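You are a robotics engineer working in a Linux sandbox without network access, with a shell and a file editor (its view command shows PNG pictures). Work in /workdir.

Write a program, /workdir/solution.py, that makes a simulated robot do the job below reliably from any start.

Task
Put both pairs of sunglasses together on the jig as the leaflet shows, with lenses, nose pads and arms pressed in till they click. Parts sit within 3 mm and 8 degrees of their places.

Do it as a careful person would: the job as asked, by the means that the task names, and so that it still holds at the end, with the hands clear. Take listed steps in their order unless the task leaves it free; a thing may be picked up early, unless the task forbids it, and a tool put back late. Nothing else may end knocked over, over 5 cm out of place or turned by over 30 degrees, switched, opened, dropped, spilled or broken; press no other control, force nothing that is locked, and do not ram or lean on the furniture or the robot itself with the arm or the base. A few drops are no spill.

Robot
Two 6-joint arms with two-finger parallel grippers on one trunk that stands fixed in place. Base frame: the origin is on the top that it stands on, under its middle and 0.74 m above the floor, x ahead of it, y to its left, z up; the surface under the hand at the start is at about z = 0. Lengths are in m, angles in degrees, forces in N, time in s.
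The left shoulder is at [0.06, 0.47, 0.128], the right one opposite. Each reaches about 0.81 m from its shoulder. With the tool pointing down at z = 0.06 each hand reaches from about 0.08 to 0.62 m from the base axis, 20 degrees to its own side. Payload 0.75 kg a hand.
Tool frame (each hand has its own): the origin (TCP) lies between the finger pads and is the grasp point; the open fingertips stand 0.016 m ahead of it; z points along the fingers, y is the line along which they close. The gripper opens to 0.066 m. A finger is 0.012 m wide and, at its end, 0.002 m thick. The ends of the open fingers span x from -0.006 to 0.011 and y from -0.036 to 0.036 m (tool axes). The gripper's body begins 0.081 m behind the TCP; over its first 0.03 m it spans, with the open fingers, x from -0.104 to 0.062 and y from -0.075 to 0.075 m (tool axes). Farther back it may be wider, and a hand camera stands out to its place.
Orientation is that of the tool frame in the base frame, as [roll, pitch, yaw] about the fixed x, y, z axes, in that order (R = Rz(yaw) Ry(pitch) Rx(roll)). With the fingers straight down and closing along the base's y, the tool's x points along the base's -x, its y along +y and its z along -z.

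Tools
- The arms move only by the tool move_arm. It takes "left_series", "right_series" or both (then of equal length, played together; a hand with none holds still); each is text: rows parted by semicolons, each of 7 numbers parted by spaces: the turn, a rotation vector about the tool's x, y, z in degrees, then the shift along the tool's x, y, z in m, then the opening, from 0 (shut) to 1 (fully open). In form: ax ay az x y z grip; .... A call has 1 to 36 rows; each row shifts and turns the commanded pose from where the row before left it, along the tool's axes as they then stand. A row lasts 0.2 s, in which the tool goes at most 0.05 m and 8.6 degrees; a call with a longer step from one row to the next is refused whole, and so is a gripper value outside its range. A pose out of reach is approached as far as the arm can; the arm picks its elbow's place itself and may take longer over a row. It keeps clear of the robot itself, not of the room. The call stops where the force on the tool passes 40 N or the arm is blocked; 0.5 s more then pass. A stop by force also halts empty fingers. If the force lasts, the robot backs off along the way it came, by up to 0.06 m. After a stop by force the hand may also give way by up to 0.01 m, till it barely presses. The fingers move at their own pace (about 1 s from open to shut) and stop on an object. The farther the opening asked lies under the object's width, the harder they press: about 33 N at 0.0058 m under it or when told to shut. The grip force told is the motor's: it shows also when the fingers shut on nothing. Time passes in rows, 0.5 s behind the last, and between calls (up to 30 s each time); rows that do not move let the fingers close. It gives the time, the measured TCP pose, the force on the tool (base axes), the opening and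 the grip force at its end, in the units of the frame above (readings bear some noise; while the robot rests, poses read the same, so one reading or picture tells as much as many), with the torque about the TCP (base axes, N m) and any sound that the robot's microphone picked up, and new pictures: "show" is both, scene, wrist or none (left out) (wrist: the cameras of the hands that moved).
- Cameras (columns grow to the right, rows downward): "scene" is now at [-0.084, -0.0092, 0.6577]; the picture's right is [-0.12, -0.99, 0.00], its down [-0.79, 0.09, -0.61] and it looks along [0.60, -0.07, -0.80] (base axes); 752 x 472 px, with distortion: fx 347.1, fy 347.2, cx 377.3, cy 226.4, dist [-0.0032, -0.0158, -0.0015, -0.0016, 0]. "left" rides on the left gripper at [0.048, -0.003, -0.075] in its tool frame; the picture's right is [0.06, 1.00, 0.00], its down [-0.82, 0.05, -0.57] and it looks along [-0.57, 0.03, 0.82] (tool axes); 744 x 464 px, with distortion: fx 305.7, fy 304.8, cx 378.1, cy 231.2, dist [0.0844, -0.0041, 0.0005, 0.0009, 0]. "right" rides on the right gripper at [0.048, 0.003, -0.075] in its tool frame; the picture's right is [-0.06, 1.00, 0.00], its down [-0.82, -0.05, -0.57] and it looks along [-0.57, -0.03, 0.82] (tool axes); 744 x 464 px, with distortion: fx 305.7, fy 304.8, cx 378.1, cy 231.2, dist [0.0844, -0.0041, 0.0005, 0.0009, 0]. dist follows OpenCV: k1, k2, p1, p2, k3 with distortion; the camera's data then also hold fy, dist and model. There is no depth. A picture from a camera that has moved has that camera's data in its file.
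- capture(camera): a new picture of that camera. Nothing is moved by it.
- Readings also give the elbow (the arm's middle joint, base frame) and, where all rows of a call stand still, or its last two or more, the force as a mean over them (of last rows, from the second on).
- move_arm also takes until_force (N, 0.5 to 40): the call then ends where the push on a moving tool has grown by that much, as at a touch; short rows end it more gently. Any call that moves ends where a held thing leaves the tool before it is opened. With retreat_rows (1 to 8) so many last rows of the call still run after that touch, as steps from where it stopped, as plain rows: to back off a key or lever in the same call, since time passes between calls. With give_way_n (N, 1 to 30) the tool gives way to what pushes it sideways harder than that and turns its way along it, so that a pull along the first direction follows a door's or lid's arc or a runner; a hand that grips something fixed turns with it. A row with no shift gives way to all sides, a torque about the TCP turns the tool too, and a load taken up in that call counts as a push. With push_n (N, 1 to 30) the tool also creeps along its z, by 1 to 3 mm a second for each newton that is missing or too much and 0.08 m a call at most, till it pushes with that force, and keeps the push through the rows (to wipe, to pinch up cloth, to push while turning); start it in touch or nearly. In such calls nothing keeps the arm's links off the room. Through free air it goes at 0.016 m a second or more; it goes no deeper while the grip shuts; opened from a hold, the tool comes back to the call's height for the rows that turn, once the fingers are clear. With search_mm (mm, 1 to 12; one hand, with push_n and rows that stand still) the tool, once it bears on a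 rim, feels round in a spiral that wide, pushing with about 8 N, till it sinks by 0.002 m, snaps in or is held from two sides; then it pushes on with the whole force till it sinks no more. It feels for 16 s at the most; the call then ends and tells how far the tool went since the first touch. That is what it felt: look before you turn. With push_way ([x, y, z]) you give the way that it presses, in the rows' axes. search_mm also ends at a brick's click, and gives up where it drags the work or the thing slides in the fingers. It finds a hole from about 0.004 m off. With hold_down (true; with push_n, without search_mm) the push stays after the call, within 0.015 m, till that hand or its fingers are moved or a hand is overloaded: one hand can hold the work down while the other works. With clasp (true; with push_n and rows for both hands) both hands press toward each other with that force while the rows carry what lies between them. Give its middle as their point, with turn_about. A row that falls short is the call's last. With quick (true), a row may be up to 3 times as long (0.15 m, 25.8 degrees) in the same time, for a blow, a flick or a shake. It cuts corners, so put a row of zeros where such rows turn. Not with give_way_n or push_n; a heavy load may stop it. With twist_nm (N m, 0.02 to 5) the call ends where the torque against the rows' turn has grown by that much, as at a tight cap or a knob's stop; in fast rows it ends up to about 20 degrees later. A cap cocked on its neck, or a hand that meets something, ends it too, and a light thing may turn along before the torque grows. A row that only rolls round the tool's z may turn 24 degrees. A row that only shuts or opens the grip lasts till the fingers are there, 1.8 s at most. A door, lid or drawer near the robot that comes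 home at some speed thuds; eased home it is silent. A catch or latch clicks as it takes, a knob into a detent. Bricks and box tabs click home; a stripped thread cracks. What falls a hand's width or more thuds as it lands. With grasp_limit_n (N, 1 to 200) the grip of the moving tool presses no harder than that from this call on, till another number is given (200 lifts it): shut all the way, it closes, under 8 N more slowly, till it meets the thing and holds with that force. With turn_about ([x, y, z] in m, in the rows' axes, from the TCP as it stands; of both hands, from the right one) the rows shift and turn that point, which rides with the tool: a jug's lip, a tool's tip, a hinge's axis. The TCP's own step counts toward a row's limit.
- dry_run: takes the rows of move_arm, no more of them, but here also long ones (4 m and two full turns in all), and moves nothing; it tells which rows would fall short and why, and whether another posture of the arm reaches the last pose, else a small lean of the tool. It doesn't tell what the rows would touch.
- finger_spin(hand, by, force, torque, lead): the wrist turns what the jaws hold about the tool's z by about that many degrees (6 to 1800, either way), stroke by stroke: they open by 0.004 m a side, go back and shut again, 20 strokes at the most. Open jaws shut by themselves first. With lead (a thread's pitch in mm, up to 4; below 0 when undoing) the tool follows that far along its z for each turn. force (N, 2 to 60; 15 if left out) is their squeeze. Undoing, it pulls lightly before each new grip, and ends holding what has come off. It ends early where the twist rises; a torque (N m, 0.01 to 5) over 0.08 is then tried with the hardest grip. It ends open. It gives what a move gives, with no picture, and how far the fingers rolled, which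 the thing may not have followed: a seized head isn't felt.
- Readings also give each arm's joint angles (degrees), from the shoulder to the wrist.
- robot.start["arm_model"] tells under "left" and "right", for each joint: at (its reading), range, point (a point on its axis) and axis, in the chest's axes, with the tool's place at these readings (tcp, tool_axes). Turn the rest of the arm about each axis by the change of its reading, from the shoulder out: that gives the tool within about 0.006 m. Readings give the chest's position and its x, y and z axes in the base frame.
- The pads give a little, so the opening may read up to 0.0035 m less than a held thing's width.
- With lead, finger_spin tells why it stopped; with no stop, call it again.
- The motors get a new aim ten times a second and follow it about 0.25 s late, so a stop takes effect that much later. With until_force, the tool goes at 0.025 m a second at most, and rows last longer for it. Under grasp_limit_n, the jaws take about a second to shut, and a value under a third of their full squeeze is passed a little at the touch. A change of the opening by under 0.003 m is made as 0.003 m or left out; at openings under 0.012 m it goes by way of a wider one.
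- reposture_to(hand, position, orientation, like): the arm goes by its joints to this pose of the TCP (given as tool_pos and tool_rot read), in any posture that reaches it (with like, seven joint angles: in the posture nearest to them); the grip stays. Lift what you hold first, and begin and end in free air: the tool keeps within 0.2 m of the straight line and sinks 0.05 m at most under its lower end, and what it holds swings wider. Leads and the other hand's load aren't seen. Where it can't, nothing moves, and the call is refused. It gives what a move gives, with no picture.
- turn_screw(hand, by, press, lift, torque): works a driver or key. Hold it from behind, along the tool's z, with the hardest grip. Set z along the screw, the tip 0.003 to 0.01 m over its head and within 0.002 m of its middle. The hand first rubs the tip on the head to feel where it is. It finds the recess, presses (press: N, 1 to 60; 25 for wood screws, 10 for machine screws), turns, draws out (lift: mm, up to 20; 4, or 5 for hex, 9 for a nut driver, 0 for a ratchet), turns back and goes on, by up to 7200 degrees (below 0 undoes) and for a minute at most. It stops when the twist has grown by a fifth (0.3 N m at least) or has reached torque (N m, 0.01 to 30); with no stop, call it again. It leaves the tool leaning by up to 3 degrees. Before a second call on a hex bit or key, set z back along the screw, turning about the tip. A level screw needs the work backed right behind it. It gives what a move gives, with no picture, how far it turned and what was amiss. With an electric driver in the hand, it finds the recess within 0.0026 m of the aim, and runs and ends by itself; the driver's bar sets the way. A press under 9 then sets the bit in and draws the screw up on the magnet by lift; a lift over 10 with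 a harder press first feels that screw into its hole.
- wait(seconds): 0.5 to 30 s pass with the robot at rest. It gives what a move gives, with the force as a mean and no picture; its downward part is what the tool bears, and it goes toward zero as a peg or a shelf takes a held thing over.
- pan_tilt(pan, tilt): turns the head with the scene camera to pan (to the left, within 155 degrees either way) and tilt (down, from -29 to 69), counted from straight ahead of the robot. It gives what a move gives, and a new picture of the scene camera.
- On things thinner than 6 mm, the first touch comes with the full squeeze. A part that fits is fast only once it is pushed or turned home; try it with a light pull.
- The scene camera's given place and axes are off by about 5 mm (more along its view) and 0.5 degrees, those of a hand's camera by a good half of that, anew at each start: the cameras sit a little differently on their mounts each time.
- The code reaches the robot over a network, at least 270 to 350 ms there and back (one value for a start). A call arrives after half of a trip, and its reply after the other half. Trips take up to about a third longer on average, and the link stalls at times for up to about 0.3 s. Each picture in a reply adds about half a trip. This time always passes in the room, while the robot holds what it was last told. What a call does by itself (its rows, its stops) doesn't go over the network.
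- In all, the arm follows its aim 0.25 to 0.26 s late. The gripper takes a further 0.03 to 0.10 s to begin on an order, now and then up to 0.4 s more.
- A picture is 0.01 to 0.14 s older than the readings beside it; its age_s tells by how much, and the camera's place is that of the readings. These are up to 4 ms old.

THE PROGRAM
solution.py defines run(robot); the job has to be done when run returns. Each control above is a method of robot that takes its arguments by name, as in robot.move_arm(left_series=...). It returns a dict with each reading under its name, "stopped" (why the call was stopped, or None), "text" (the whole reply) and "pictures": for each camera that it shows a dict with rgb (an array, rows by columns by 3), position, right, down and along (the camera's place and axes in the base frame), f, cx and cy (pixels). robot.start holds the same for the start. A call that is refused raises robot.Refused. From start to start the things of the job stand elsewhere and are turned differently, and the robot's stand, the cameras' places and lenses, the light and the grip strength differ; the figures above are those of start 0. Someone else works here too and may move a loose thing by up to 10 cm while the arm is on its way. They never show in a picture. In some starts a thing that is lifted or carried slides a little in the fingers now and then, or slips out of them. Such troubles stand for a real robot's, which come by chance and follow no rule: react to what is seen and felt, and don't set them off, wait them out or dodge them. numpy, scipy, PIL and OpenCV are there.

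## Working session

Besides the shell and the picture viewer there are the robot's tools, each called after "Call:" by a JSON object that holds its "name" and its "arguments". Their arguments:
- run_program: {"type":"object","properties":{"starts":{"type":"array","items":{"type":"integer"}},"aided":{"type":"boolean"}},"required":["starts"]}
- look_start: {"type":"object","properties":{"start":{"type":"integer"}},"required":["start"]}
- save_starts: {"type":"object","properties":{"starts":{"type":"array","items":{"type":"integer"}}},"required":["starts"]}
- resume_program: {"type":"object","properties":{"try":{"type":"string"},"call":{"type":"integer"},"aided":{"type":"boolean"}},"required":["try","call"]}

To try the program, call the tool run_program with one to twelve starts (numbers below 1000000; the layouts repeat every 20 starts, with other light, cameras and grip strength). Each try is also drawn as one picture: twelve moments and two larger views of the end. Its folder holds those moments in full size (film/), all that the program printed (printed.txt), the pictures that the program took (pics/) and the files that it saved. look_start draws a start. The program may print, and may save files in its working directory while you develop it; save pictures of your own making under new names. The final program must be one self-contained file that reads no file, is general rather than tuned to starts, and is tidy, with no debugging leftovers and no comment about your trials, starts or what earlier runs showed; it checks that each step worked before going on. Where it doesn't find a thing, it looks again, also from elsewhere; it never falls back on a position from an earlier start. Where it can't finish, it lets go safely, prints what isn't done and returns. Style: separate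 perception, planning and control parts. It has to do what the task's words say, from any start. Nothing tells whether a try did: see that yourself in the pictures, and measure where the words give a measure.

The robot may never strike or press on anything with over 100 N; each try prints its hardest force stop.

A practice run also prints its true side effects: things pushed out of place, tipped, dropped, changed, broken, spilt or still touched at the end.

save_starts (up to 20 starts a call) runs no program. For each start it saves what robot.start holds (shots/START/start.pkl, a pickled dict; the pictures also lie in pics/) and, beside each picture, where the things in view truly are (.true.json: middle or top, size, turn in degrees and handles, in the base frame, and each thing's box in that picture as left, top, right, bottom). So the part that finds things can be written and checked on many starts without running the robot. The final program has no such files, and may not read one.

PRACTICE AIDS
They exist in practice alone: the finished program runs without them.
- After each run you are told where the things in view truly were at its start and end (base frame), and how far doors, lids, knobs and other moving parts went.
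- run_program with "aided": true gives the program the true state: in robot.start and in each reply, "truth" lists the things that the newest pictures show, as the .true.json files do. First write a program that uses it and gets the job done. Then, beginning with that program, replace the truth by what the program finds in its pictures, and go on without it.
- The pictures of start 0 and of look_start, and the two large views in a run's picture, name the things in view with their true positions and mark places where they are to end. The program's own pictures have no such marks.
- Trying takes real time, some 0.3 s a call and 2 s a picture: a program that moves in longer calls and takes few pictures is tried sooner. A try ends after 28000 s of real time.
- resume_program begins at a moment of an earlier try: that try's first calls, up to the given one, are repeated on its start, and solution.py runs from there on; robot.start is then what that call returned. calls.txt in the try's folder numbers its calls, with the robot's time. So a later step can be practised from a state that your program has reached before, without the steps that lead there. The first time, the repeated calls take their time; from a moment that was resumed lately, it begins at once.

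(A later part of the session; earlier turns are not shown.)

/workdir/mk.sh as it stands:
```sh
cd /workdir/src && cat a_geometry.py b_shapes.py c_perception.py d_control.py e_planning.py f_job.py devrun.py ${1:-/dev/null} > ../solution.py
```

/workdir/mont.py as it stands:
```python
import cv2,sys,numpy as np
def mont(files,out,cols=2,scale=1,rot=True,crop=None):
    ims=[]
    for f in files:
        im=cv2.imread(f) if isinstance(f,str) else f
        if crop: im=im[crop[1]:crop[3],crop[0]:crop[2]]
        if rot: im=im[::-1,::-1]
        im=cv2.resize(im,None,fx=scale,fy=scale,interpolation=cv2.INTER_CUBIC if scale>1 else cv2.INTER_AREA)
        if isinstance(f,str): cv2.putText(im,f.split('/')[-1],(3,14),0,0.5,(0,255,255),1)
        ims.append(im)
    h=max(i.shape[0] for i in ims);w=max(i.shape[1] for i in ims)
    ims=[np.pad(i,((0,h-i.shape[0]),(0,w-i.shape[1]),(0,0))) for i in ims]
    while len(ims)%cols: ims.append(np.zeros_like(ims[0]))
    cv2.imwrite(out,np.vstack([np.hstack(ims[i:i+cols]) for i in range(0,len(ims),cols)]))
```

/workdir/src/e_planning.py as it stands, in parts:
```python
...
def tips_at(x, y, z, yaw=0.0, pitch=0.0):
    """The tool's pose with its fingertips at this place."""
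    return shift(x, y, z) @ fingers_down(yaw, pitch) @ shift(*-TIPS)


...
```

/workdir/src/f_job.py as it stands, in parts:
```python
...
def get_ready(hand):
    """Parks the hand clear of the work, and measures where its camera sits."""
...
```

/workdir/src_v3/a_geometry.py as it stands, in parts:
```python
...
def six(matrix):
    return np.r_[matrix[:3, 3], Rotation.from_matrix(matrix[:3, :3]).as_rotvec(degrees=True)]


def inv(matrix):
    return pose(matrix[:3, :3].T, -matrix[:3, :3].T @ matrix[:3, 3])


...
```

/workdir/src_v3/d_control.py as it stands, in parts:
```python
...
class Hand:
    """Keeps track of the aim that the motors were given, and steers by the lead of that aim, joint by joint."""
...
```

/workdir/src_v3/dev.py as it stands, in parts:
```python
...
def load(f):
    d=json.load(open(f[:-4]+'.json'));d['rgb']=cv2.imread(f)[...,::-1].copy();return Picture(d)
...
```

```bash
cd /workdir && cat off.py rep.py; ls runs | tail -20; python -c "
import pickle
l=pickle.load(open('lay.pkl','rb'))
print(type(l)); 
for k in (l if isinstance(l,dict) else range(len(l))): print(k,l[k])
"
```

```text
for _f in ['a_geometry','b_shapes','c_perception','dev']: exec(open(f'/workdir/src/{_f}.py').read())
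import time,glob,sys,os
from mont import mont
def pk(f):
    d,w=pickle.load(open(f,'rb'));p=Picture.__new__(Picture);p.__dict__.update(d)
    p.smooth=cv2.GaussianBlur(p.rgb.astype(np.float32),(0,0),0.7);p.size=np.array(p.rgb.shape[1::-1]);p.directions=edge_directions(p.smooth)
    return p,w
def logof(run):
    d=glob.glob(f'/workdir/runs/{run}*')[0];L=[]
    with open(d+'/log.pkl','rb') as f:
        while 1:
            try: L.append(pickle.load(f))
            except EOFError: break
    kf=d+'/keys.pkl'
    if not os.path.exists(kf): pickle.dump({int(cv2.imread(f)[::7,::7].astype(int).sum()):f for f in glob.glob(d+'/pics/*.png')},open(kf,'wb'))
    K=pickle.load(open(kf,'rb'))
    for e in L: e['file']=K.get(e['key']);s=Shape();s.__dict__.update(e['shape']);e['shape']=s
    return L
def picof(e):
    p=load(e['file']);p.pose=e['cam'];p.blinds=list(e['blinds']);return p
def show(run,ns,out='pics/a.png',cols=3,k=1,crop=None,gamma=.8,dots=True):
    L=logof(run);ims=[]
    for n in ns:
        es=[e for e in L if e['n']==n];p=picof(es[0]);im=cv2.resize((255*(p.rgb[...,::-1]/255.)**gamma).astype(np.uint8),None,fx=k,fy=k,interpolation=cv2.INTER_CUBIC)
        for e in es*dots:
            p.blinds=e['blinds'];c=inv(p.pose)@e['pose'];P,T=visible(p,e['shape'],c)
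            col={'board':(0,255,0),'jig':(0,255,0),'held':(0,255,255),'placed':(255,0,255)}.get(e['name'],(255,255,0))
            for u in p.pixels(apply(c,P)): cv2.circle(im,tuple(int(v) for v in np.round(((u+.5)*k-.5)*16)),10,col,-1,cv2.LINE_AA,4)
        im=im[::-1,::-1]
        if crop: im=im[int(crop[1]*k):int(crop[3]*k),int(crop[0]*k):int(crop[2]*k)]
        im=np.ascontiguousarray(im);cv2.putText(im,str(n),(3,16),0,.6,(0,255,255),2);ims.append(im)
    mont(ims,out,cols,1,False)

def traceof(run):
    d=glob.glob(f'/workdir/runs/{run}*')[0];L=[]
    with open(d+'/trace.pkl','rb') as f:
        while 1:
            try: L.append(pickle.load(f))
            except EOFError: break
    return L
import sys,glob,re
# brief report of runs
for r in sys.argv[1:]:
    for d in sorted(glob.glob(f'runs/{r}*')):
        T=open(d+'/printed.txt').read().split('\n');out=[];cur=None
        for l in T:
            if l.startswith('=='): w=l.split();cur=[w[1][0]+'-'+w[2]+'@'+w[-1]];out.append(cur)
            elif cur is None: continue
            elif l.startswith('   off ') and 'seen' not in l: cur.append('o'+re.sub(r'\s+',' ',l[7:]))
            elif l.startswith('   push'): last=l.split()[1]
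            elif l.startswith('!!'): cur.append('snap' if l.endswith("None ['heard: snap']") else l[:150])
            elif l.startswith('   ->') and 'held' not in l: cur.append(l.split()[1])
            elif 'SLID' in l or l[:1].isalpha() or 'Trace' in l or 'round' in l: cur.append("<"+l.strip()[:60]+">")
        print(d);[print("  "," ".join(c)[:420]) for c in out]
019_start0
019_start5
020_start0
021_start0
022_start0
023_start0
024_start0
025_start0
026_start0
027_start0
028_start0
029_start0
030_start0
031_start0
032_start0
033_start1
034_start2
034_start4
034_start6
034_start8
<class 'dict'>
0 [array([[ 9.99992542e-01,  3.35070963e-03, -1.92039683e-03,
         3.51481422e+02],
       [-3.36520735e-03,  9.99965484e-01, -7.59649017e-03,
         5.42389138e+00],
       [ 1.89487691e-03,  7.60289605e-03,  9.99969302e-01,
         2.45001564e+00],
       [ 0.00000000e+00,  0.00000000e+00,  0.00000000e+00,
         1.00000000e+00]]), array([[ 9.99433929e-01, -3.15114165e-02, -1.17835174e-02,
         2.89341777e+02],
       [ 3.13703816e-02,  9.99436173e-01, -1.19680576e-02,
         2.89978887e+02],
       [ 1.21540040e-02,  1.15916294e-02,  9.99858947e-01,
         3.82080429e+00],
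       [ 0.00000000e+00,  0.00000000e+00,  0.00000000e+00,
         1.00000000e+00]]), array([[ 9.90525510e-01,  1.36919936e-01, -1.05898585e-02,
         2.95216634e+02],
       [-1.37025539e-01,  9.90517186e-01, -9.98525739e-03,
        -3.10834136e+02],
       [ 9.12225601e-03,  1.13417332e-02,  9.99894069e-01,
        -2.11231896e+00],
       [ 0.00000000e+00,  0.00000000e+00,  0.00000000e+00,
         1.00000000e+00]])]
1 [array([[ 9.99975716e-01, -4.97329339e-03,  4.88190700e-03,
         3.43835836e+02],
       [ 5.01121809e-03,  9.99957123e-01, -7.78717112e-03,
         6.63561246e+01],
       [-4.84296979e-03,  7.81144632e-03,  9.99957763e-01,
        -9.51798395e+00],
       [ 0.00000000e+00,  0.00000000e+00,  0.00000000e+00,
         1.00000000e+00]]), array([[ 9.99933810e-01, -1.10443729e-02, -3.22450841e-03,
         2.38370315e+02],
       [ 1.10053127e-02,  9.99868748e-01, -1.18899050e-02,
         3.40108020e+02],
       [ 3.35540174e-03,  1.18536313e-02,  9.99924113e-01,
        -7.21488857e+00],
       [ 0.00000000e+00,  0.00000000e+00,  0.00000000e+00,
         1.00000000e+00]]), array([[ 9.79236163e-01,  2.02719788e-01, -1.10653580e-03,
         2.57010364e+02],
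       [-2.02719911e-01,  9.79178401e-01, -1.06909913e-02,
        -2.45916419e+02],
       [-1.08377954e-03,  1.06933221e-02,  9.99942237e-01,
        -1.42110874e+01],
       [ 0.00000000e+00,  0.00000000e+00,  0.00000000e+00,
         1.00000000e+00]])]
2 [array([[ 9.99975773e-01, -6.93092726e-03,  6.45289133e-04,
         3.51948344e+02],
       [ 6.92911660e-03,  9.99972165e-01,  2.76713784e-03,
         4.79836568e+00],
       [-6.64450002e-04, -2.76259952e-03,  9.99995963e-01,
        -6.74136587e-02],
       [ 0.00000000e+00,  0.00000000e+00,  0.00000000e+00,
         1.00000000e+00]]), array([[ 9.98158724e-01,  5.96306741e-02, -1.11060350e-02,
         3.34063651e+02],
       [-5.95619226e-02,  9.98203955e-01,  6.42192600e-03,
         3.02591783e+02],
       [ 1.14690318e-02, -5.74860467e-03,  9.99917704e-01,
        -4.09798706e+00],
       [ 0.00000000e+00,  0.00000000e+00,  0.00000000e+00,
         1.00000000e+00]]), array([[ 9.92741806e-01,  1.20020325e-01, -7.67001097e-03,
         3.03237789e+02],
       [-1.19990182e-01,  9.92765861e-01,  4.27794536e-03,
        -3.11168440e+02],
       [ 8.12796544e-03, -3.32656919e-03,  9.99961434e-01,
        -2.79270701e-01],
       [ 0.00000000e+00,  0.00000000e+00,  0.00000000e+00,
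         1.00000000e+00]])]
3 [array([[ 9.99987729e-01,  2.81161115e-03,  4.07893022e-03,
         3.54196645e+02],
       [-2.82771159e-03,  9.99988213e-01,  3.94683799e-03,
        -9.01825573e+00],
       [-4.06778517e-03, -3.95832360e-03,  9.99983892e-01,
        -5.63684269e+00],
       [ 0.00000000e+00,  0.00000000e+00,  0.00000000e+00,
         1.00000000e+00]]), array([[ 9.12987178e-01, -4.07956700e-01,  5.07377296e-03,
         3.21619888e+02],
       [ 4.07953898e-01,  9.13001087e-01,  1.62247062e-03,
         3.35528705e+02],
       [-5.29425799e-03,  5.88570582e-04,  9.99985812e-01,
        -1.00474788e+01],
       [ 0.00000000e+00,  0.00000000e+00,  0.00000000e+00,
         1.00000000e+00]]), array([[ 8.67135561e-01, -4.98072049e-01, -3.90345145e-04,
         2.45495811e+02],
       [ 4.98071102e-01,  8.67131733e-01,  2.78114416e-03,
        -3.33656627e+02],
       [-1.04672951e-03, -2.60604864e-03,  9.99996056e-01,
        -4.29226626e+00],
       [ 0.00000000e+00,  0.00000000e+00,  0.00000000e+00,
         1.00000000e+00]])]
4 [array([[ 9.99950146e-01, -6.59982802e-03, -7.49312512e-03,
         2.06425546e+02],
       [ 6.62727854e-03,  9.99971398e-01,  3.64452697e-03,
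        -9.79975335e+01],
       [ 7.46885755e-03, -3.69400430e-03,  9.99965285e-01,
         1.37834803e+00],
       [ 0.00000000e+00,  0.00000000e+00,  0.00000000e+00,
         1.00000000e+00]]), array([[ 9.99647336e-01, -1.71890253e-02, -2.02420404e-02,
         1.63864001e+02],
       [ 1.72292478e-02,  9.99849919e-01,  1.81434770e-03,
         2.28083268e+02],
       [ 2.02078155e-02, -2.16246298e-03,  9.99793463e-01,
        -1.80887764e+00],
       [ 0.00000000e+00,  0.00000000e+00,  0.00000000e+00,
         1.00000000e+00]]), array([[ 9.96438776e-01, -8.31566292e-02, -1.39549667e-02,
         3.21919103e+02],
       [ 8.32133510e-02,  9.96525490e-01,  3.53342728e-03,
        -4.21659886e+02],
       [ 1.36126521e-02, -4.68208350e-03,  9.99896382e-01,
         1.98088655e+00],
       [ 0.00000000e+00,  0.00000000e+00,  0.00000000e+00,
         1.00000000e+00]])]
5 [array([[ 9.99983136e-01,  5.80317301e-03,  2.23576514e-04,
         3.55381655e+02],
       [-5.80285658e-03,  9.99982196e-01, -1.39088660e-03,
        -4.59238692e+01],
       [-2.31644089e-04,  1.38956576e-03,  9.99999008e-01,
        -3.07774999e+00],
       [ 0.00000000e+00,  0.00000000e+00,  0.00000000e+00,
         1.00000000e+00]]), array([[ 9.51236176e-01, -3.08408662e-01, -5.81673730e-03,
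         3.71426125e+02],
       [ 3.08374391e-01,  9.51245515e-01, -6.09959805e-03,
         2.75568281e+02],
       [ 7.41431414e-03,  4.00842551e-03,  9.99964480e-01,
        -4.61153536e+00],
       [ 0.00000000e+00,  0.00000000e+00,  0.00000000e+00,
         1.00000000e+00]]), array([[ 9.87496792e-01,  1.57433299e-01, -8.05241912e-03,
         2.68388284e+02],
       [-1.57445501e-01,  9.87527267e-01, -9.00585349e-04,
        -3.49167035e+02],
       [ 7.81020132e-03,  2.15714231e-03,  9.99967173e-01,
        -4.58086303e+00],
       [ 0.00000000e+00,  0.00000000e+00,  0.00000000e+00,
         1.00000000e+00]])]
6 [array([[ 9.99994969e-01,  3.58721006e-04,  3.15157933e-03,
         3.50438035e+02],
       [-3.38283523e-04,  9.99978928e-01, -6.48297978e-03,
        -9.16886229e+01],
       [-3.15383850e-03,  6.48188104e-03,  9.99974019e-01,
        -1.96430989e+00],
       [ 0.00000000e+00,  0.00000000e+00,  0.00000000e+00,
         1.00000000e+00]]), array([[ 9.88323234e-01,  1.52331455e-01, -3.50907160e-03,
         3.66838514e+02],
       [-1.52347878e-01,  9.88314194e-01, -5.01785878e-03,
         2.58167677e+02],
       [ 2.70368754e-03,  5.49386603e-03,  9.99981254e-01,
        -1.94095357e+00],
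       [ 0.00000000e+00,  0.00000000e+00,  0.00000000e+00,
         1.00000000e+00]]), array([[ 9.12929727e-01, -4.08091507e-01, -4.54267547e-03,
         3.72979819e+02],
       [ 4.08041805e-01,  9.12918807e-01, -9.00763292e-03,
        -4.30756083e+02],
       [ 7.82303237e-03,  6.36973436e-03,  9.99949112e-01,
        -6.24199294e+00],
       [ 0.00000000e+00,  0.00000000e+00,  0.00000000e+00,
         1.00000000e+00]])]
7 [array([[ 9.99977003e-01,  5.45638675e-03, -4.02759093e-03,
         3.56811735e+02],
       [-5.47740896e-03,  9.99971337e-01, -5.22710434e-03,
         6.89661019e+00],
       [ 3.99895439e-03,  5.24904490e-03,  9.99978228e-01,
        -2.90272009e+00],
       [ 0.00000000e+00,  0.00000000e+00,  0.00000000e+00,
         1.00000000e+00]]), array([[ 9.52699074e-01, -3.03541645e-01, -1.50646798e-02,
         2.38211962e+02],
       [ 3.03412190e-01,  9.52803772e-01, -1.02964186e-02,
         3.11406039e+02],
       [ 1.74790756e-02,  5.23858094e-03,  9.99833506e-01,
        -4.27860717e+00],
       [ 0.00000000e+00,  0.00000000e+00,  0.00000000e+00,
         1.00000000e+00]]), array([[ 9.55730029e-01, -2.93804949e-01, -1.60861510e-02,
         2.78623056e+02],
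       [ 2.93711101e-01,  9.55861023e-01, -7.96831980e-03,
        -2.89788772e+02],
       [ 1.77172566e-02,  2.89088138e-03,  9.99838858e-01,
        -6.54772213e+00],
       [ 0.00000000e+00,  0.00000000e+00,  0.00000000e+00,
         1.00000000e+00]])]
8 [array([[ 9.99919987e-01,  1.09510490e-02, -6.33194570e-03,
         3.57322575e+02],
       [-1.09543021e-02,  9.99939885e-01, -4.79307453e-04,
        -9.05115979e+01],
       [ 6.32631613e-03,  5.48631148e-04,  9.99979838e-01,
         6.49779717e+00],
       [ 0.00000000e+00,  0.00000000e+00,  0.00000000e+00,
         1.00000000e+00]]), array([[ 7.91344521e-01, -6.11041929e-01, -2.00401895e-02,
         3.94825815e+02],
       [ 6.10961041e-01,  7.91589032e-01, -1.06494365e-02,
         2.55899877e+02],
       [ 2.23708464e-02, -3.81640185e-03,  9.99742457e-01,
         7.08295427e+00],
       [ 0.00000000e+00,  0.00000000e+00,  0.00000000e+00,
         1.00000000e+00]]), array([[ 9.92140441e-01,  1.22847731e-01, -2.37861397e-02,
         2.68719496e+02],
       [-1.23055393e-01,  9.92371709e-01, -7.46733361e-03,
        -4.07649940e+02],
       [ 2.26873471e-02,  1.03356564e-02,  9.99689181e-01,
         1.73623584e+00],
       [ 0.00000000e+00,  0.00000000e+00,  0.00000000e+00,
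         1.00000000e+00]])]
9 [array([[ 9.99996517e-01,  1.71426468e-03,  2.00684891e-03,
         2.99641806e+02],
       [-1.71453582e-03,  9.99998521e-01,  1.33396681e-04,
        -9.86590591e+01],
       [-2.00661727e-03, -1.36837031e-04,  9.99997977e-01,
         1.42633740e+00],
       [ 0.00000000e+00,  0.00000000e+00,  0.00000000e+00,
         1.00000000e+00]]), array([[ 9.99559566e-01, -2.84174751e-02, -8.55113357e-03,
         1.88662353e+02],
       [ 2.84085135e-02,  9.99595715e-01, -1.16766221e-03,
         1.92419141e+02],
       [ 8.58085849e-03,  9.24222940e-04,  9.99962757e-01,
        -1.44082883e-01],
       [ 0.00000000e+00,  0.00000000e+00,  0.00000000e+00,
         1.00000000e+00]]), array([[ 9.37296867e-01, -3.48469330e-01, -6.61133212e-03,
         3.22186208e+02],
       [ 3.48459608e-01,  9.37320173e-01, -2.60672814e-03,
        -4.12001150e+02],
       [ 7.10529977e-03,  1.39495917e-04,  9.99974747e-01,
        -5.29552329e-01],
       [ 0.00000000e+00,  0.00000000e+00,  0.00000000e+00,
         1.00000000e+00]])]
10 [array([[ 9.99960637e-01, -3.85362533e-03,  7.99217714e-03,
         3.44252079e+02],
       [ 3.84873007e-03,  9.99992397e-01,  6.27797101e-04,
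         1.64226423e+00],
       [-7.99453567e-03, -5.97012656e-04,  9.99967865e-01,
        -2.18475317e+00],
       [ 0.00000000e+00,  0.00000000e+00,  0.00000000e+00,
         1.00000000e+00]]), array([[ 9.82518179e-01,  1.86094952e-01, -5.16690472e-03,
         3.82565246e+02],
       [-1.86083937e-01,  9.82530566e-01,  2.54076880e-03,
         3.09234590e+02],
       [ 5.54946607e-03, -1.53487356e-03,  9.99983424e-01,
        -4.65468191e+00],
       [ 0.00000000e+00,  0.00000000e+00,  0.00000000e+00,
         1.00000000e+00]]), array([[ 9.51219786e-01, -3.08453895e-01, -6.09209732e-03,
         2.81362761e+02],
       [ 3.08449536e-01,  9.51239249e-01, -1.66589237e-03,
        -3.28642193e+02],
       [ 6.30889307e-03, -2.94474812e-04,  9.99980055e-01,
        -2.94027796e+00],
       [ 0.00000000e+00,  0.00000000e+00,  0.00000000e+00,
         1.00000000e+00]])]
11 [array([[ 9.99981269e-01,  3.61683848e-03, -4.93758984e-03,
         3.51949552e+02],
       [-3.64546839e-03,  9.99976525e-01, -5.80172388e-03,
         1.05908535e+02],
       [ 4.91649003e-03,  5.81961504e-03,  9.99970980e-01,
         5.29396623e+00],
       [ 0.00000000e+00,  0.00000000e+00,  0.00000000e+00,
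         1.00000000e+00]]), array([[ 8.48895039e-01,  5.28396772e-01, -1.31933217e-02,
         3.61680907e+02],
       [-5.28476472e-01,  8.48941690e-01, -3.25975196e-03,
         4.24796499e+02],
       [ 9.47791836e-03,  9.73954736e-03,  9.99907651e-01,
         4.41835104e+00],
       [ 0.00000000e+00,  0.00000000e+00,  0.00000000e+00,
         1.00000000e+00]]), array([[ 9.79765698e-01, -1.99307477e-01, -1.83223186e-02,
         2.28904865e+02],
       [ 1.99151724e-01,  9.79917814e-01, -9.98341249e-03,
        -2.14359724e+02],
       [ 1.99441351e-02,  6.13248378e-03,  9.99782288e-01,
         8.18267539e-01],
       [ 0.00000000e+00,  0.00000000e+00,  0.00000000e+00,
         1.00000000e+00]])]
12 [array([[ 9.99985925e-01, -1.48964636e-03, -5.09217775e-03,
         2.50015577e+02],
       [ 1.48457687e-03,  9.99998399e-01, -9.99180225e-04,
        -9.92988580e+01],
       [ 5.09365803e-03,  9.91606432e-04,  9.99986536e-01,
         3.23958235e+00],
       [ 0.00000000e+00,  0.00000000e+00,  0.00000000e+00,
         1.00000000e+00]]), array([[ 9.17250021e-01, -3.98100777e-01, -1.29680220e-02,
         2.49995015e+02],
       [ 3.97999666e-01,  9.17333971e-01, -9.72895290e-03,
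         2.41660357e+02],
       [ 1.57691108e-02,  3.76261385e-03,  9.99868580e-01,
         1.98266087e+00],
       [ 0.00000000e+00,  0.00000000e+00,  0.00000000e+00,
         1.00000000e+00]]), array([[ 9.02405324e-01, -4.30592976e-01, -1.59474512e-02,
         2.81081101e+02],
       [ 4.30550147e-01,  9.02545335e-01, -6.20392896e-03,
        -4.25668007e+02],
       [ 1.70646659e-02, -1.26771894e-03,  9.99853584e-01,
         1.34920788e+00],
       [ 0.00000000e+00,  0.00000000e+00,  0.00000000e+00,
         1.00000000e+00]])]
13 [array([[ 9.99987707e-01,  4.02742994e-03,  2.89248457e-03,
         3.46932739e+02],
       [-4.02774592e-03,  9.99991883e-01,  1.03427342e-04,
        -4.72275207e-01],
       [-2.89204455e-03, -1.15076264e-04,  9.99995811e-01,
        -6.71614355e+00],
       [ 0.00000000e+00,  0.00000000e+00,  0.00000000e+00,
         1.00000000e+00]]), array([[ 9.04633175e-01,  4.26134781e-01, -6.92576871e-03,
         3.13271097e+02],
       [-4.26133176e-01,  9.04658692e-01,  1.77962747e-03,
         3.13816141e+02],
       [ 7.02381802e-03,  1.34138977e-03,  9.99974433e-01,
        -7.92439345e+00],
       [ 0.00000000e+00,  0.00000000e+00,  0.00000000e+00,
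         1.00000000e+00]]), array([[ 9.58310280e-01,  2.85672897e-01,  5.69237597e-03,
         2.62510780e+02],
       [-2.85650082e-01,  9.58323420e-01, -4.50044949e-03,
        -3.39541957e+02],
       [-6.74079365e-03,  2.68679935e-03,  9.99973671e-01,
        -7.28701398e+00],
       [ 0.00000000e+00,  0.00000000e+00,  0.00000000e+00,
         1.00000000e+00]])]
14 [array([[ 9.99983304e-01, -5.61650489e-03,  1.35919574e-03,
         3.45832478e+02],
       [ 5.61738477e-03,  9.99984015e-01, -6.44407060e-04,
        -9.73056625e+01],
       [-1.35555470e-03,  6.52031426e-04,  9.99998869e-01,
        -3.75271562e-02],
       [ 0.00000000e+00,  0.00000000e+00,  0.00000000e+00,
         1.00000000e+00]]), array([[ 9.98279592e-01, -5.81459034e-02, -7.54383435e-03,
         2.70587382e+02],
       [ 5.81273774e-02,  9.98305651e-01, -2.65240134e-03,
         2.06802906e+02],
       [ 7.68527873e-03,  2.20933482e-03,  9.99968027e-01,
        -2.07737770e+00],
       [ 0.00000000e+00,  0.00000000e+00,  0.00000000e+00,
         1.00000000e+00]]), array([[ 9.90448511e-01,  1.37682635e-01, -7.43225214e-03,
         2.57371858e+02],
       [-1.37678229e-01,  9.90476394e-01,  1.10370107e-03,
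        -4.35668875e+02],
       [ 7.51343077e-03, -6.98997713e-05,  9.99971771e-01,
        -8.52757730e-01],
       [ 0.00000000e+00,  0.00000000e+00,  0.00000000e+00,
         1.00000000e+00]])]
15 [array([[ 9.99971570e-01,  7.04191272e-03, -2.69641868e-03,
         3.07865492e+02],
       [-7.04652480e-03,  9.99973720e-01, -1.70478293e-03,
        -5.64674004e+01],
       [ 2.68434288e-03,  1.72373484e-03,  9.99994912e-01,
        -9.13654812e+00],
       [ 0.00000000e+00,  0.00000000e+00,  0.00000000e+00,
         1.00000000e+00]]), array([[ 9.85188663e-01, -1.71107259e-01, -1.12073462e-02,
         2.09119488e+02],
       [ 1.71073240e-01,  9.85250461e-01, -3.93393744e-03,
         2.57547874e+02],
       [ 1.17151683e-02,  1.95839353e-03,  9.99929457e-01,
        -1.00537815e+01],
       [ 0.00000000e+00,  0.00000000e+00,  0.00000000e+00,
         1.00000000e+00]]), array([[ 9.77126090e-01, -2.12178046e-01, -1.43206577e-02,
         2.62251449e+02],
       [ 2.12138420e-01,  9.77230390e-01, -4.24912116e-03,
        -3.64069692e+02],
       [ 1.48961522e-02,  1.11396544e-03,  9.99888426e-01,
        -1.15550221e+01],
       [ 0.00000000e+00,  0.00000000e+00,  0.00000000e+00,
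         1.00000000e+00]])]
16 [array([[ 9.99999481e-01,  9.39203806e-06,  1.01905851e-03,
         2.94414200e+02],
       [-1.29668709e-05,  9.99993847e-01,  3.50802613e-03,
         4.42599614e+01],
       [-1.01901929e-03, -3.50803752e-03,  9.99993328e-01,
        -3.24585959e+00],
       [ 0.00000000e+00,  0.00000000e+00,  0.00000000e+00,
         1.00000000e+00]]), array([[ 9.99984212e-01, -4.05883829e-03, -3.88607730e-03,
         3.55782852e+02],
       [ 4.07063442e-03,  9.99987117e-01,  3.03240345e-03,
         3.20895897e+02],
       [ 3.87371920e-03, -3.04817437e-03,  9.99987851e-01,
        -6.35889644e+00],
       [ 0.00000000e+00,  0.00000000e+00,  0.00000000e+00,
         1.00000000e+00]]), array([[ 9.85041990e-01, -1.72062650e-01, -9.31251128e-03,
         2.13151191e+02],
       [ 1.72095059e-01,  9.85076389e-01,  2.79259698e-03,
        -2.58728630e+02],
       [ 8.69303335e-03, -4.35346246e-03,  9.99952738e-01,
        -2.91836382e+00],
       [ 0.00000000e+00,  0.00000000e+00,  0.00000000e+00,
         1.00000000e+00]])]
17 [array([[ 9.99977388e-01, -6.16386730e-03, -2.68893046e-03,
         3.05102584e+02],
       [ 6.15569210e-03,  9.99976439e-01, -3.03807245e-03,
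         6.90904051e+00],
       [ 2.70759338e-03,  3.02145152e-03,  9.99991770e-01,
         3.25871126e+00],
       [ 0.00000000e+00,  0.00000000e+00,  0.00000000e+00,
         1.00000000e+00]]), array([[ 9.96182700e-01, -8.64260419e-02, -1.22706174e-02,
         2.72365041e+02],
       [ 8.63452461e-02,  9.96240898e-01, -6.96927148e-03,
         3.20905393e+02],
       [ 1.28268175e-02,  5.88315819e-03,  9.99900426e-01,
         2.15930609e+00],
       [ 0.00000000e+00,  0.00000000e+00,  0.00000000e+00,
         1.00000000e+00]]), array([[ 9.65499897e-01,  2.60102056e-01, -1.25247332e-02,
         3.05611059e+02],
       [-2.60125844e-01,  9.65574682e-01, -2.80743221e-04,
        -2.95913902e+02],
       [ 1.20205434e-02,  3.52906436e-03,  9.99921523e-01,
        -1.39706397e+00],
       [ 0.00000000e+00,  0.00000000e+00,  0.00000000e+00,
         1.00000000e+00]])]
18 [array([[ 9.99991708e-01,  2.89611697e-04, -4.06212562e-03,
         3.57292285e+02],
       [-2.95057825e-04,  9.99999058e-01, -1.34017360e-03,
        -4.46173342e+01],
       [ 4.06173367e-03,  1.34136105e-03,  9.99990851e-01,
         1.20775907e+00],
       [ 0.00000000e+00,  0.00000000e+00,  0.00000000e+00,
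         1.00000000e+00]]), array([[ 9.97876540e-01, -6.39028584e-02, -1.26029751e-02,
         3.66420351e+02],
       [ 6.38953236e-02,  9.97956105e-01, -1.00001696e-03,
         2.50576396e+02],
       [ 1.26411199e-02,  1.92622286e-04,  9.99920079e-01,
        -2.54859573e-01],
       [ 0.00000000e+00,  0.00000000e+00,  0.00000000e+00,
         1.00000000e+00]]), array([[ 9.40515723e-01, -3.39286437e-01, -1.77451050e-02,
         3.18704770e+02],
       [ 3.39258017e-01,  9.40681718e-01, -4.68015415e-03,
        -3.91300624e+02],
       [ 1.82804086e-02, -1.61841055e-03,  9.99831590e-01,
        -1.54945497e+00],
       [ 0.00000000e+00,  0.00000000e+00,  0.00000000e+00,
         1.00000000e+00]])]
19 [array([[ 9.99992516e-01,  3.86154872e-03, -2.36110238e-04,
         2.90230480e+02],
       [-3.86148381e-03,  9.99992507e-01,  2.74738755e-04,
        -5.14318849e+01],
       [ 2.37169386e-04, -2.73824963e-04,  9.99999934e-01,
         8.10690419e+00],
       [ 0.00000000e+00,  0.00000000e+00,  0.00000000e+00,
         1.00000000e+00]]), array([[ 8.82909199e-01, -4.69512309e-01, -5.43493405e-03,
         2.67070252e+02],
       [ 4.69480796e-01,  8.82921214e-01, -6.15723960e-03,
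         2.98185761e+02],
       [ 7.68951836e-03,  2.88468631e-03,  9.99966274e-01,
         4.16723151e+00],
       [ 0.00000000e+00,  0.00000000e+00,  0.00000000e+00,
         1.00000000e+00]]), array([[ 9.05351284e-01, -4.24561910e-01, -9.28639975e-03,
         3.17192758e+02],
       [ 4.24576136e-01,  9.05392111e-01, -4.79644385e-04,
        -3.80943151e+02],
       [ 8.61147181e-03, -3.50853707e-03,  9.99956765e-01,
         5.82663286e+00],
       [ 0.00000000e+00,  0.00000000e+00,  0.00000000e+00,
         1.00000000e+00]])]
```

View /workdir/start0/pics/000_scene.png

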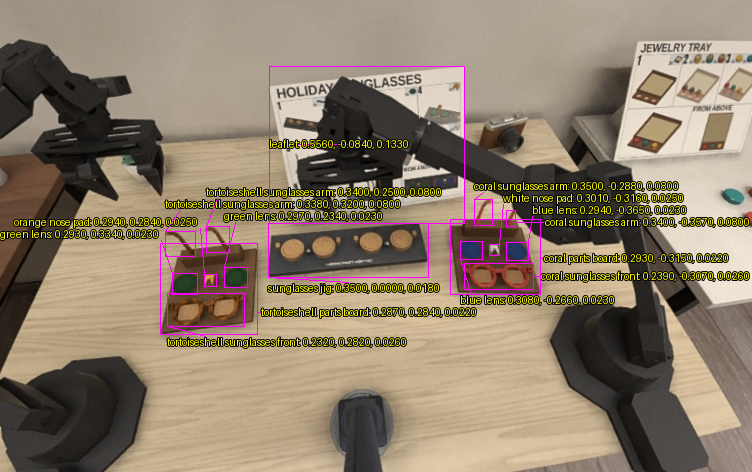

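```bash
cd /workdir && python - <<'E'
import pickle,numpy as np
l=pickle.load(open('lay.pkl','rb'))
for k in l: print(k,*['(%d,%d,%d)'%(m[0,3],m[1,3],np.degrees(np.arctan2(m[1,0],m[0,0]))) for m in l[k]])
E
ls runs/034_start4; ls runs/034_start4/film; python - <<'E'
import pickle
s=pickle.load(open('/workdir/shots/0/start.pkl','rb'))
print(s.keys()); print(s['arm_model']['left'])
E
```

```text
0 (351,5,0) (289,289,1) (295,-310,-7)
1 (343,66,0) (238,340,0) (257,-245,-11)
2 (351,4,0) (334,302,-3) (303,-311,-6)
3 (354,-9,0) (321,335,24) (245,-333,29)
4 (206,-97,0) (163,228,0) (321,-421,4)
5 (355,-45,0) (371,275,17) (268,-349,-9)
6 (350,-91,0) (366,258,-8) (372,-430,24)
7 (356,6,0) (238,311,17) (278,-289,17)
8 (357,-90,0) (394,255,37) (268,-407,-7)
9 (299,-98,0) (188,192,1) (322,-412,20)
10 (344,1,0) (382,309,-10) (281,-328,17)
11 (351,105,0) (361,424,-31) (228,-214,11)
12 (250,-99,0) (249,241,23) (281,-425,25)
13 (346,0,0) (313,313,-25) (262,-339,-16)
14 (345,-97,0) (270,206,3) (257,-435,-7)
15 (307,-56,0) (209,257,9) (262,-364,12)
16 (294,44,0) (355,320,0) (213,-258,9)
17 (305,6,0) (272,320,4) (305,-295,-15)
18 (357,-44,0) (366,250,3) (318,-391,19)
19 (290,-51,0) (267,298,28) (317,-380,25)
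calls.txt
film
film.png
keys.pkl
log.pkl
pics
printed.txt
solution.py
trace.pkl
00_0s.png
01_72s.png
02_123s.png
03_238s.png
04_375s.png
05_477s.png
06_600s.png
07_697s.png
08_807s.png
09_917s.png
10_953s.png
11_1007s.png
dict_keys(['stopped', 'text', 'time_s', 'left_tool_pos', 'left_tool_rot', 'left_contact_force', 'left_moment', 'left_width', 'left_grip_force', 'left_joint angles', 'left_elbow', 'right_tool_pos', 'right_tool_rot', 'right_contact_force', 'right_moment', 'right_width', 'right_grip_force', 'right_joint angles', 'right_elbow', 'chest position', 'chest axes', 'head pan, tilt', 'pictures', 'arm_model'])
{'at': [29.57, -8.9, 0.0, 93.14, -0.08, 96.57, 29.4], 'range': [[-175.0, 175.0], [-104.0, 70.0], [0.0, 0.0], [2.0, 178.0], [-175.0, 175.0], [-105.0, 126.0], [-175.0, 175.0]], 'point': [[0.06, 0.47, -0.048], [0.06, 0.47, 0.0], [0.06, 0.47, 0.0], [0.0708, 0.4639, 0.3056], [0.2439, 0.3657, 0.3257], [0.3304, 0.3166, 0.3358], [0.3292, 0.3174, 0.231]], 'axis': [[0.0, 0.0, -1.0], [0.4935, 0.8697, 0.0], [0.0, 0.0, 0.0], [0.4935, 0.8697, 0.0], [-0.8653, 0.491, -0.1005], [0.4934, 0.8698, 0.0014], [0.0114, -0.0081, 0.9999]], 'slides': [False, False, False, False, False, False, False], 'tcp': [0.3282, 0.3182, 0.1361], 'tool_axes': [[-0.9999, 0.002, 0.0106], [0.0021, 1.0, 0.0081], [-0.0106, 0.0081, -0.9999]]}
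```

```bash
cd /workdir && for r in 033_start1 034_start2 034_start4 034_start6 034_start8; do echo $r $(ls runs/$r/pics/*.png | wc -l) $(wc -l < runs/$r/calls.txt) $(stat -c '%y' runs/$r/solution.py runs/$r/log.pkl runs/$r/film.png | cut -c12-19); done; python rep.py 033 034; tail -3 runs/033_start1/calls.txt | cut -c1-200
```

```text
033_start1 131 664 02:23:07 02:34:41 00:00:00
034_start2 151 580 02:56:28 03:08:08 00:00:00
034_start4 111 431 02:56:28 03:05:15 00:00:00
034_start6 28 137 02:56:28 02:58:47 00:00:00
034_start8 114 558 02:56:28 03:05:02 00:00:00
runs/033_start1
   t-front@3.5 laid mounted
   t-lens@121.8 <SLID 0.859375 55 0.96875 62 [ -1.22  -0.04   0.78   0.68 -10> <SLID 0.7301587301587301 46 0.90625 58 [ 1.16  0.09 -0.94 -0.> laid snap mounted
   t-lens@290.2 laid snap mounted
   t-nose@386.1 o[-0.74 1.03 1.29] snap mounted
   t-arm@462.9 o[0.68 1.13 3.18] snap mounted
   t-arm@583.3 <SLID 0.891566265060241 74 1.0 82 [ 0.13  0.13  1.06 -0.09  0> <SLID 0.8658536585365854 71 0.9659090909090909 85 [-1.56  0.1> o[-0.51 1.15 3.19] laid loose o[ 1.86 -0.03 8.48] o[-1.65 -0.24 0.73] snap mounted
   c-front@7.7 laid mounted
   c-lens@901.5 laid snap mounted
   c-lens@996.9 laid snap mounted
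   c-nose@1095.4 o[-0.28 -0.45 1.37] snap mounted
   c-arm@1186.9 o[-0.01 -0.39 2.48] snap mounted
   c-arm@1314.2 o[-0.27 -1.15 1.87] snap mounted
runs/034_start2
   t-front@4.4 laid mounted
   t-lens@93.1 <SLID 0.8709677419354839 54 0.9838709677419355 61 [ 0.11  0.1> laid snap mounted
   t-lens@195.8 laid snap mounted
   t-nose@297.6 o[0.44 0.72 0.96] snap mounted
   t-arm@381.9 o[ 0.25 -0.66 6.34] o[0.86 0.9 1.69] snap mounted
   t-arm@465.4 o[0.06 1.1 0.96] snap mounted
   c-front@9.9 laid mounted
   c-lens@650.4 laid snap mounted
   c-lens@749.1 <coral lens: the board is not where it was> <round 0.7650663942798774 [349.51   4.85   2.63  -0.7    0.22> <coral lens: the board is not where it was> <round 0.7530674846625767 [349.63   4.85   2.51  -0.73   0.23> <coral lens: the board is not where it was> <round 0.7593254982115483 [349.51   4.81   2.66  -0.73   0.24> <coral lens: the board is not where it was> <round 0.7567705671946857 [349.49   4.81  
runs/034_start4
   t-front@4.7 laid mounted
   t-lens@112.3 laid loose <tortoiseshell lens: the lens is not where it was>
   t-lens@224.8 <tortoiseshell lens: the jig is not where it was> <round 0.5841325196163906 [206.35 -98.2    1.03  -0.07  -1.04> !! 294.4 stopped in row 18 (left hand): the held thing left the tool; the commanded pose is now the measured one [] <tortoiseshell lens: stopped in row 18 (left hand): the held > <tortoiseshell lens: the jig is not where it was>
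   t-nose@315.9 <tortoiseshell nose pad: the jig is not where it was> <round 0.5594405594405595 [205.21 -98.27   1.35   0.02  -0.98> <tortoiseshell nose pad: the jig is not where it was> <round 0.5610820244328097 [205.65 -98.25   1.19  -0.03  -1.02> <tortoiseshell nose pad: the jig is not where it was> <round 0.5670731707317073 [205.67 -98.23   1.21  -0.05  -1.04> <tortoiseshell nose pad: the jig is not where it was> <r
   c-front@10.0 <coral front: the jig is not where it was> <round 0.5576923076923077 [205.25 -98.23   1.33   0.02  -0.98> <coral front: the jig is not where it was> <round 0.5532286212914486 [205.57 -98.22   1.25  -0.02  -0.99> <coral front: the jig is not where it was> <round 0.5645724258289704 [205.66 -98.22   1.15  -0.04  -1.02> <coral front: the jig is not where it was> <round 0.5632083696599826 [205.64 -98.24   1.1
runs/034_start6
   t-front@4.2 <SLID 0.5242718446601942 216 0.8987654320987655 364 [ 0.03 -0> laid mounted
   t-lens@154.2 <SLID 0.8064516129032258 50 0.9032258064516129 56 [ 0.16 -0.0> laid laid <tortoiseshell lens: the lens is not at its place> !! 288.3 None ['left hand out of reach, approached as far as the arm can: row 3 (row 3: the arm is stretched; short by 0.01 m and 0.0 degrees)'] <Not done: a pose is out of reach> !! 293.7 None ['left hand out of reach, approached as far as the arm can: row 8 (row 8: the arm is stre
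runs/034_start8
   t-front@7.8 laid mounted
   t-lens@125.0 laid snap mounted
   t-lens@218.1 laid snap mounted
   t-nose@322.3 <SLID 0.8085106382978723 38 0.8958333333333334 43 [ 0.62  0.1> o[-0.66 0.54 1.78] snap mounted
   t-arm@443.5 o[0.34 0.23 6.43] o[0.1 0.02 2.85] snap mounted
   t-arm@658.6 o[0.17 1.19 5.96] o[ 0.95 -1.71 7.57] o[-1.14 1.36 1.25] snap mounted
   c-front@13.1 !! 803.5 None ["right hand out of reach, approached as far as the arm can: row 1 (row 1: the arm would meet the robot's body; short by 0.005 m and 1.0 <coral front: a pose is out of reach> !! 817.5 None ["right hand out of reach, approached as far as the arm can: row 3 (row 3: the arm would meet the robot's body; short by 0.006 m and 0.0 <coral front: a pose is out of reach> !! 831.4 None ["right hand ou
662 1393.8 s move_arm
663 1396.0 s move_arm
664 1400.0 s move_arm
```

```bash
cd /workdir && cp -r src src_v4 && cat > src/exp.py <<'E'
def run(robot):
    h=Hand(robot,'right');get_ready(h)
    def dry(*poses):
        rows=[];a=h.aim
        for p in poses:
            c=six(inv(a)@p);a=p;rows.append("%.2f %.2f %.2f %.4f %.4f %.4f 1"%(*c[3:],*c[:3]/1000))
        r=robot.dry_run(right_series="; ".join(rows));return r
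    r=dry(tips_at(300,-300,100),tips_at(300,-300,20));print(r.keys(),r['text'])
    r=dry(tips_at(208,-409,100,90,-5),tips_at(208,-409,20,90,-5));print(r['text'])
    r=dry(tips_at(208,-409,100,-90,-5),tips_at(208,-409,20,-90,-5));print(r['text'])
    r=dry(tips_at(400,100,100,0,0),tips_at(400,100,20,0,0));print(r['text'])
    for yaw,pitch in ((0,0),(90,0),(-90,0),(0,20),(0,39),(90,15),(-90,15)):
        out=[]
        for d in range(110,260,15):
            t=dry(tips_at(260,-470,150,yaw,pitch),tips_at(60+d,-470,100,yaw,pitch),tips_at(60+d,-470,20,yaw,pitch))['text']
            out.append('x' if 'short by' in t else '.')
        print(yaw,pitch,''.join(out))
E
sh mk.sh exp.py; python - <<'E'
import json,glob
for k in range(20):
    f=glob.glob(f'/workdir/shots/{k}/pics/*scene.true.json')[0];T=json.load(open(f))
    T=T if isinstance(T,list) else T.get('things',T)
    print(k,[(t['name'][:14],round(1000*(t.get('middle') or t.get('centre') or t.get('top'))[0]),round(1000*(t.get('middle') or t.get('centre') or t.get('top'))[1])) for t in T if 'board' in t['name'] or not any(w in t['name'] for w in ('lens','arm','pad','front','jig'))])
E
```

```text
0 [('tortoiseshell ', 287, 284), ('leaflet', 556, -84), ('coral parts bo', 293, -315)]
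1 [('coral parts bo', 260, -260), ('camera', 660, -420), ('tortoiseshell ', 246, 324)]
2 [('leaflet', 559, 36), ('tortoiseshell ', 332, 297), ('coral parts bo', 299, -314)]
3 [('leaflet', 571, -27), ('tortoiseshell ', 314, 343), ('coral parts bo', 242, -324)]
4 [('leaflet', 469, -30), ('tortoiseshell ', 159, 226), ('coral parts bo', 313, -423)]
5 [('tortoiseshell ', 363, 271), ('leaflet', 596, -147), ('coral parts bo', 264, -352)]
6 [('tortoiseshell ', 365, 249), ('succulent', 650, 400), ('leaflet', 635, 19)]
7 [('tortoiseshell ', 229, 302), ('coral parts bo', 272, -296), ('leaflet', 633, 84)]
8 [('tortoiseshell ', 384, 245), ('leaflet', 543, -132), ('coral parts bo', 263, -416)]
9 [('tortoiseshell ', 187, 190), ('leaflet', 588, -98), ('coral parts bo', 322, -412)]
10 [('tortoiseshell ', 388, 306), ('succulent', 650, 500), ('coral parts bo', 285, -329)]
11 [('tortoiseshell ', 357, 417), ('camera', 660, -370), ('coral parts bo', 227, -219), ('succulent', 650, 600)]
12 [('tortoiseshell ', 250, 240), ('leaflet', 548, -35), ('succulent', 550, 400)]
13 [('tortoiseshell ', 314, 313), ('leaflet', 604, 47), ('succulent', 650, 500), ('coral parts bo', 267, -339)]
14 [('tortoiseshell ', 275, 203), ('leaflet', 569, -207), ('coral parts bo', 259, -437)]
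15 [('tortoiseshell ', 199, 263), ('leaflet', 588, 9), ('coral parts bo', 255, -357)]
16 [('tortoiseshell ', 360, 326), ('coral parts bo', 218, -252), ('leaflet', 586, -43)]
17 [('coral parts bo', 296, -300), ('camera', 610, -470), ('tortoiseshell ', 268, 312), ('succulent', 600, 500)]
18 [('tortoiseshell ', 357, 244), ('leaflet', 606, -28), ('coral parts bo', 311, -395)]
19 [('leaflet', 569, 38), ('tortoiseshell ', 273, 297), ('succulent', 600, 450)]
```

Call:
{"name": "run_program", "arguments": {"starts": [8]}}

```text
start 8: the program ran to its end; ended at 33 s after 77 calls; force stops 0; side effects: none; picture: runs/035_start8/film.png
truly, at the start (base frame, m): tortoiseshell sunglasses front middle [0.34, 0.211, 0.026], turned -52.0 degrees; coral sunglasses front middle [0.208, -0.409, 0.026], turned -97.0 degrees; green lens middle [0.359, 0.289, 0.023], turned -52.0 degrees; green lens middle [0.421, 0.211, 0.023], turned -52.0 degrees; orange nose pad middle [0.389, 0.25, 0.025], turned -52.0 degrees; tortoiseshell sunglasses arm middle [0.403, 0.305, 0.08], turned -52.0 degrees; tortoiseshell sunglasses arm middle [0.446, 0.25, 0.08], turned -52.0 degrees; blue lens middle [0.277, -0.367, 0.023], turned -97.0 degrees; blue lens middle [0.264, -0.466, 0.023], turned -97.0 degrees; white nose pad middle [0.27, -0.417, 0.025], turned -97.0 degrees; coral sunglasses arm middle [0.319, -0.387, 0.08], turned -97.0 degrees; coral sunglasses arm middle [0.31, -0.457, 0.08], turned -97.0 degrees; sunglasses jig middle [0.35, -0.1, 0.018], turned -90.0 degrees; tortoiseshell parts board middle [0.384, 0.245, 0.022], turned -52.0 degrees; leaflet middle [0.543, -0.132, 0.133], turned -91.0 degrees; coral parts board middle [0.263, -0.416, 0.022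], turned -97.0 degrees
truly, at the end (base frame, m): tortoiseshell sunglasses front middle [0.34, 0.211, 0.026], turned -52.0 degrees; coral sunglasses front middle [0.208, -0.409, 0.026], turned -97.0 degrees; green lens middle [0.359, 0.289, 0.023], turned -52.0 degrees; green lens middle [0.421, 0.211, 0.023], turned -52.0 degrees; orange nose pad middle [0.389, 0.25, 0.025], turned -52.0 degrees; tortoiseshell sunglasses arm middle [0.403, 0.305, 0.08], turned -52.0 degrees; tortoiseshell sunglasses arm middle [0.446, 0.25, 0.08], turned -52.0 degrees; blue lens middle [0.277, -0.367, 0.023], turned -97.0 degrees; blue lens middle [0.264, -0.466, 0.023], turned -97.0 degrees; white nose pad middle [0.27, -0.417, 0.025], turned -97.0 degrees; coral sunglasses arm middle [0.319, -0.387, 0.08], turned -97.0 degrees; coral sunglasses arm middle [0.31, -0.457, 0.08], turned -97.0 degrees; tortoiseshell parts board middle [0.384, 0.245, 0.022], turned -52.0 degrees; coral parts board middle [0.263, -0.416, 0.022], turned -97.0 degrees; sunglasses jig middle [0.35, -0.1, 0.018], turned -90.0 degrees; leaflet middle [0.543, -0.132, 0.133], turned -91.0 degrees
mount right [ 47.37   1.76 -76.21 -26.48 -28.71  90.53] [np.float64(0.9875)]
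dict_keys(['stopped', 'text', 'every row is in reach', 'pictures']) every row is in reach
right hand would fall short: row 2 (row 2: the arm would meet the robot's body; short by 0.035 m and 0.0 degrees; no clear posture reaches the last pose from here; it does with the tool turned by [-11.0, 11.0, -1.0] degrees about the base axes)
right hand would fall short: row 2 (row 2: the arm would meet the robot's body; short by 0.044 m and 0.0 degrees; no clear posture reaches the last pose from here; it does with the tool turned by [0.0, 30.0, 3.0] degrees about the base axes)
right hand would fall short: row 1, 2 (row 1: the arm is stretched; short by 0.107 m and 0.0 degrees; no clear posture reaches the last pose from here)
0 0 xx........
90 0 xxxx......
-90 0 xxxx......
0 20 xxxxx.....
0 39 xxxxxxx...
90 15 xxxx......
-90 15 xxxx......
```

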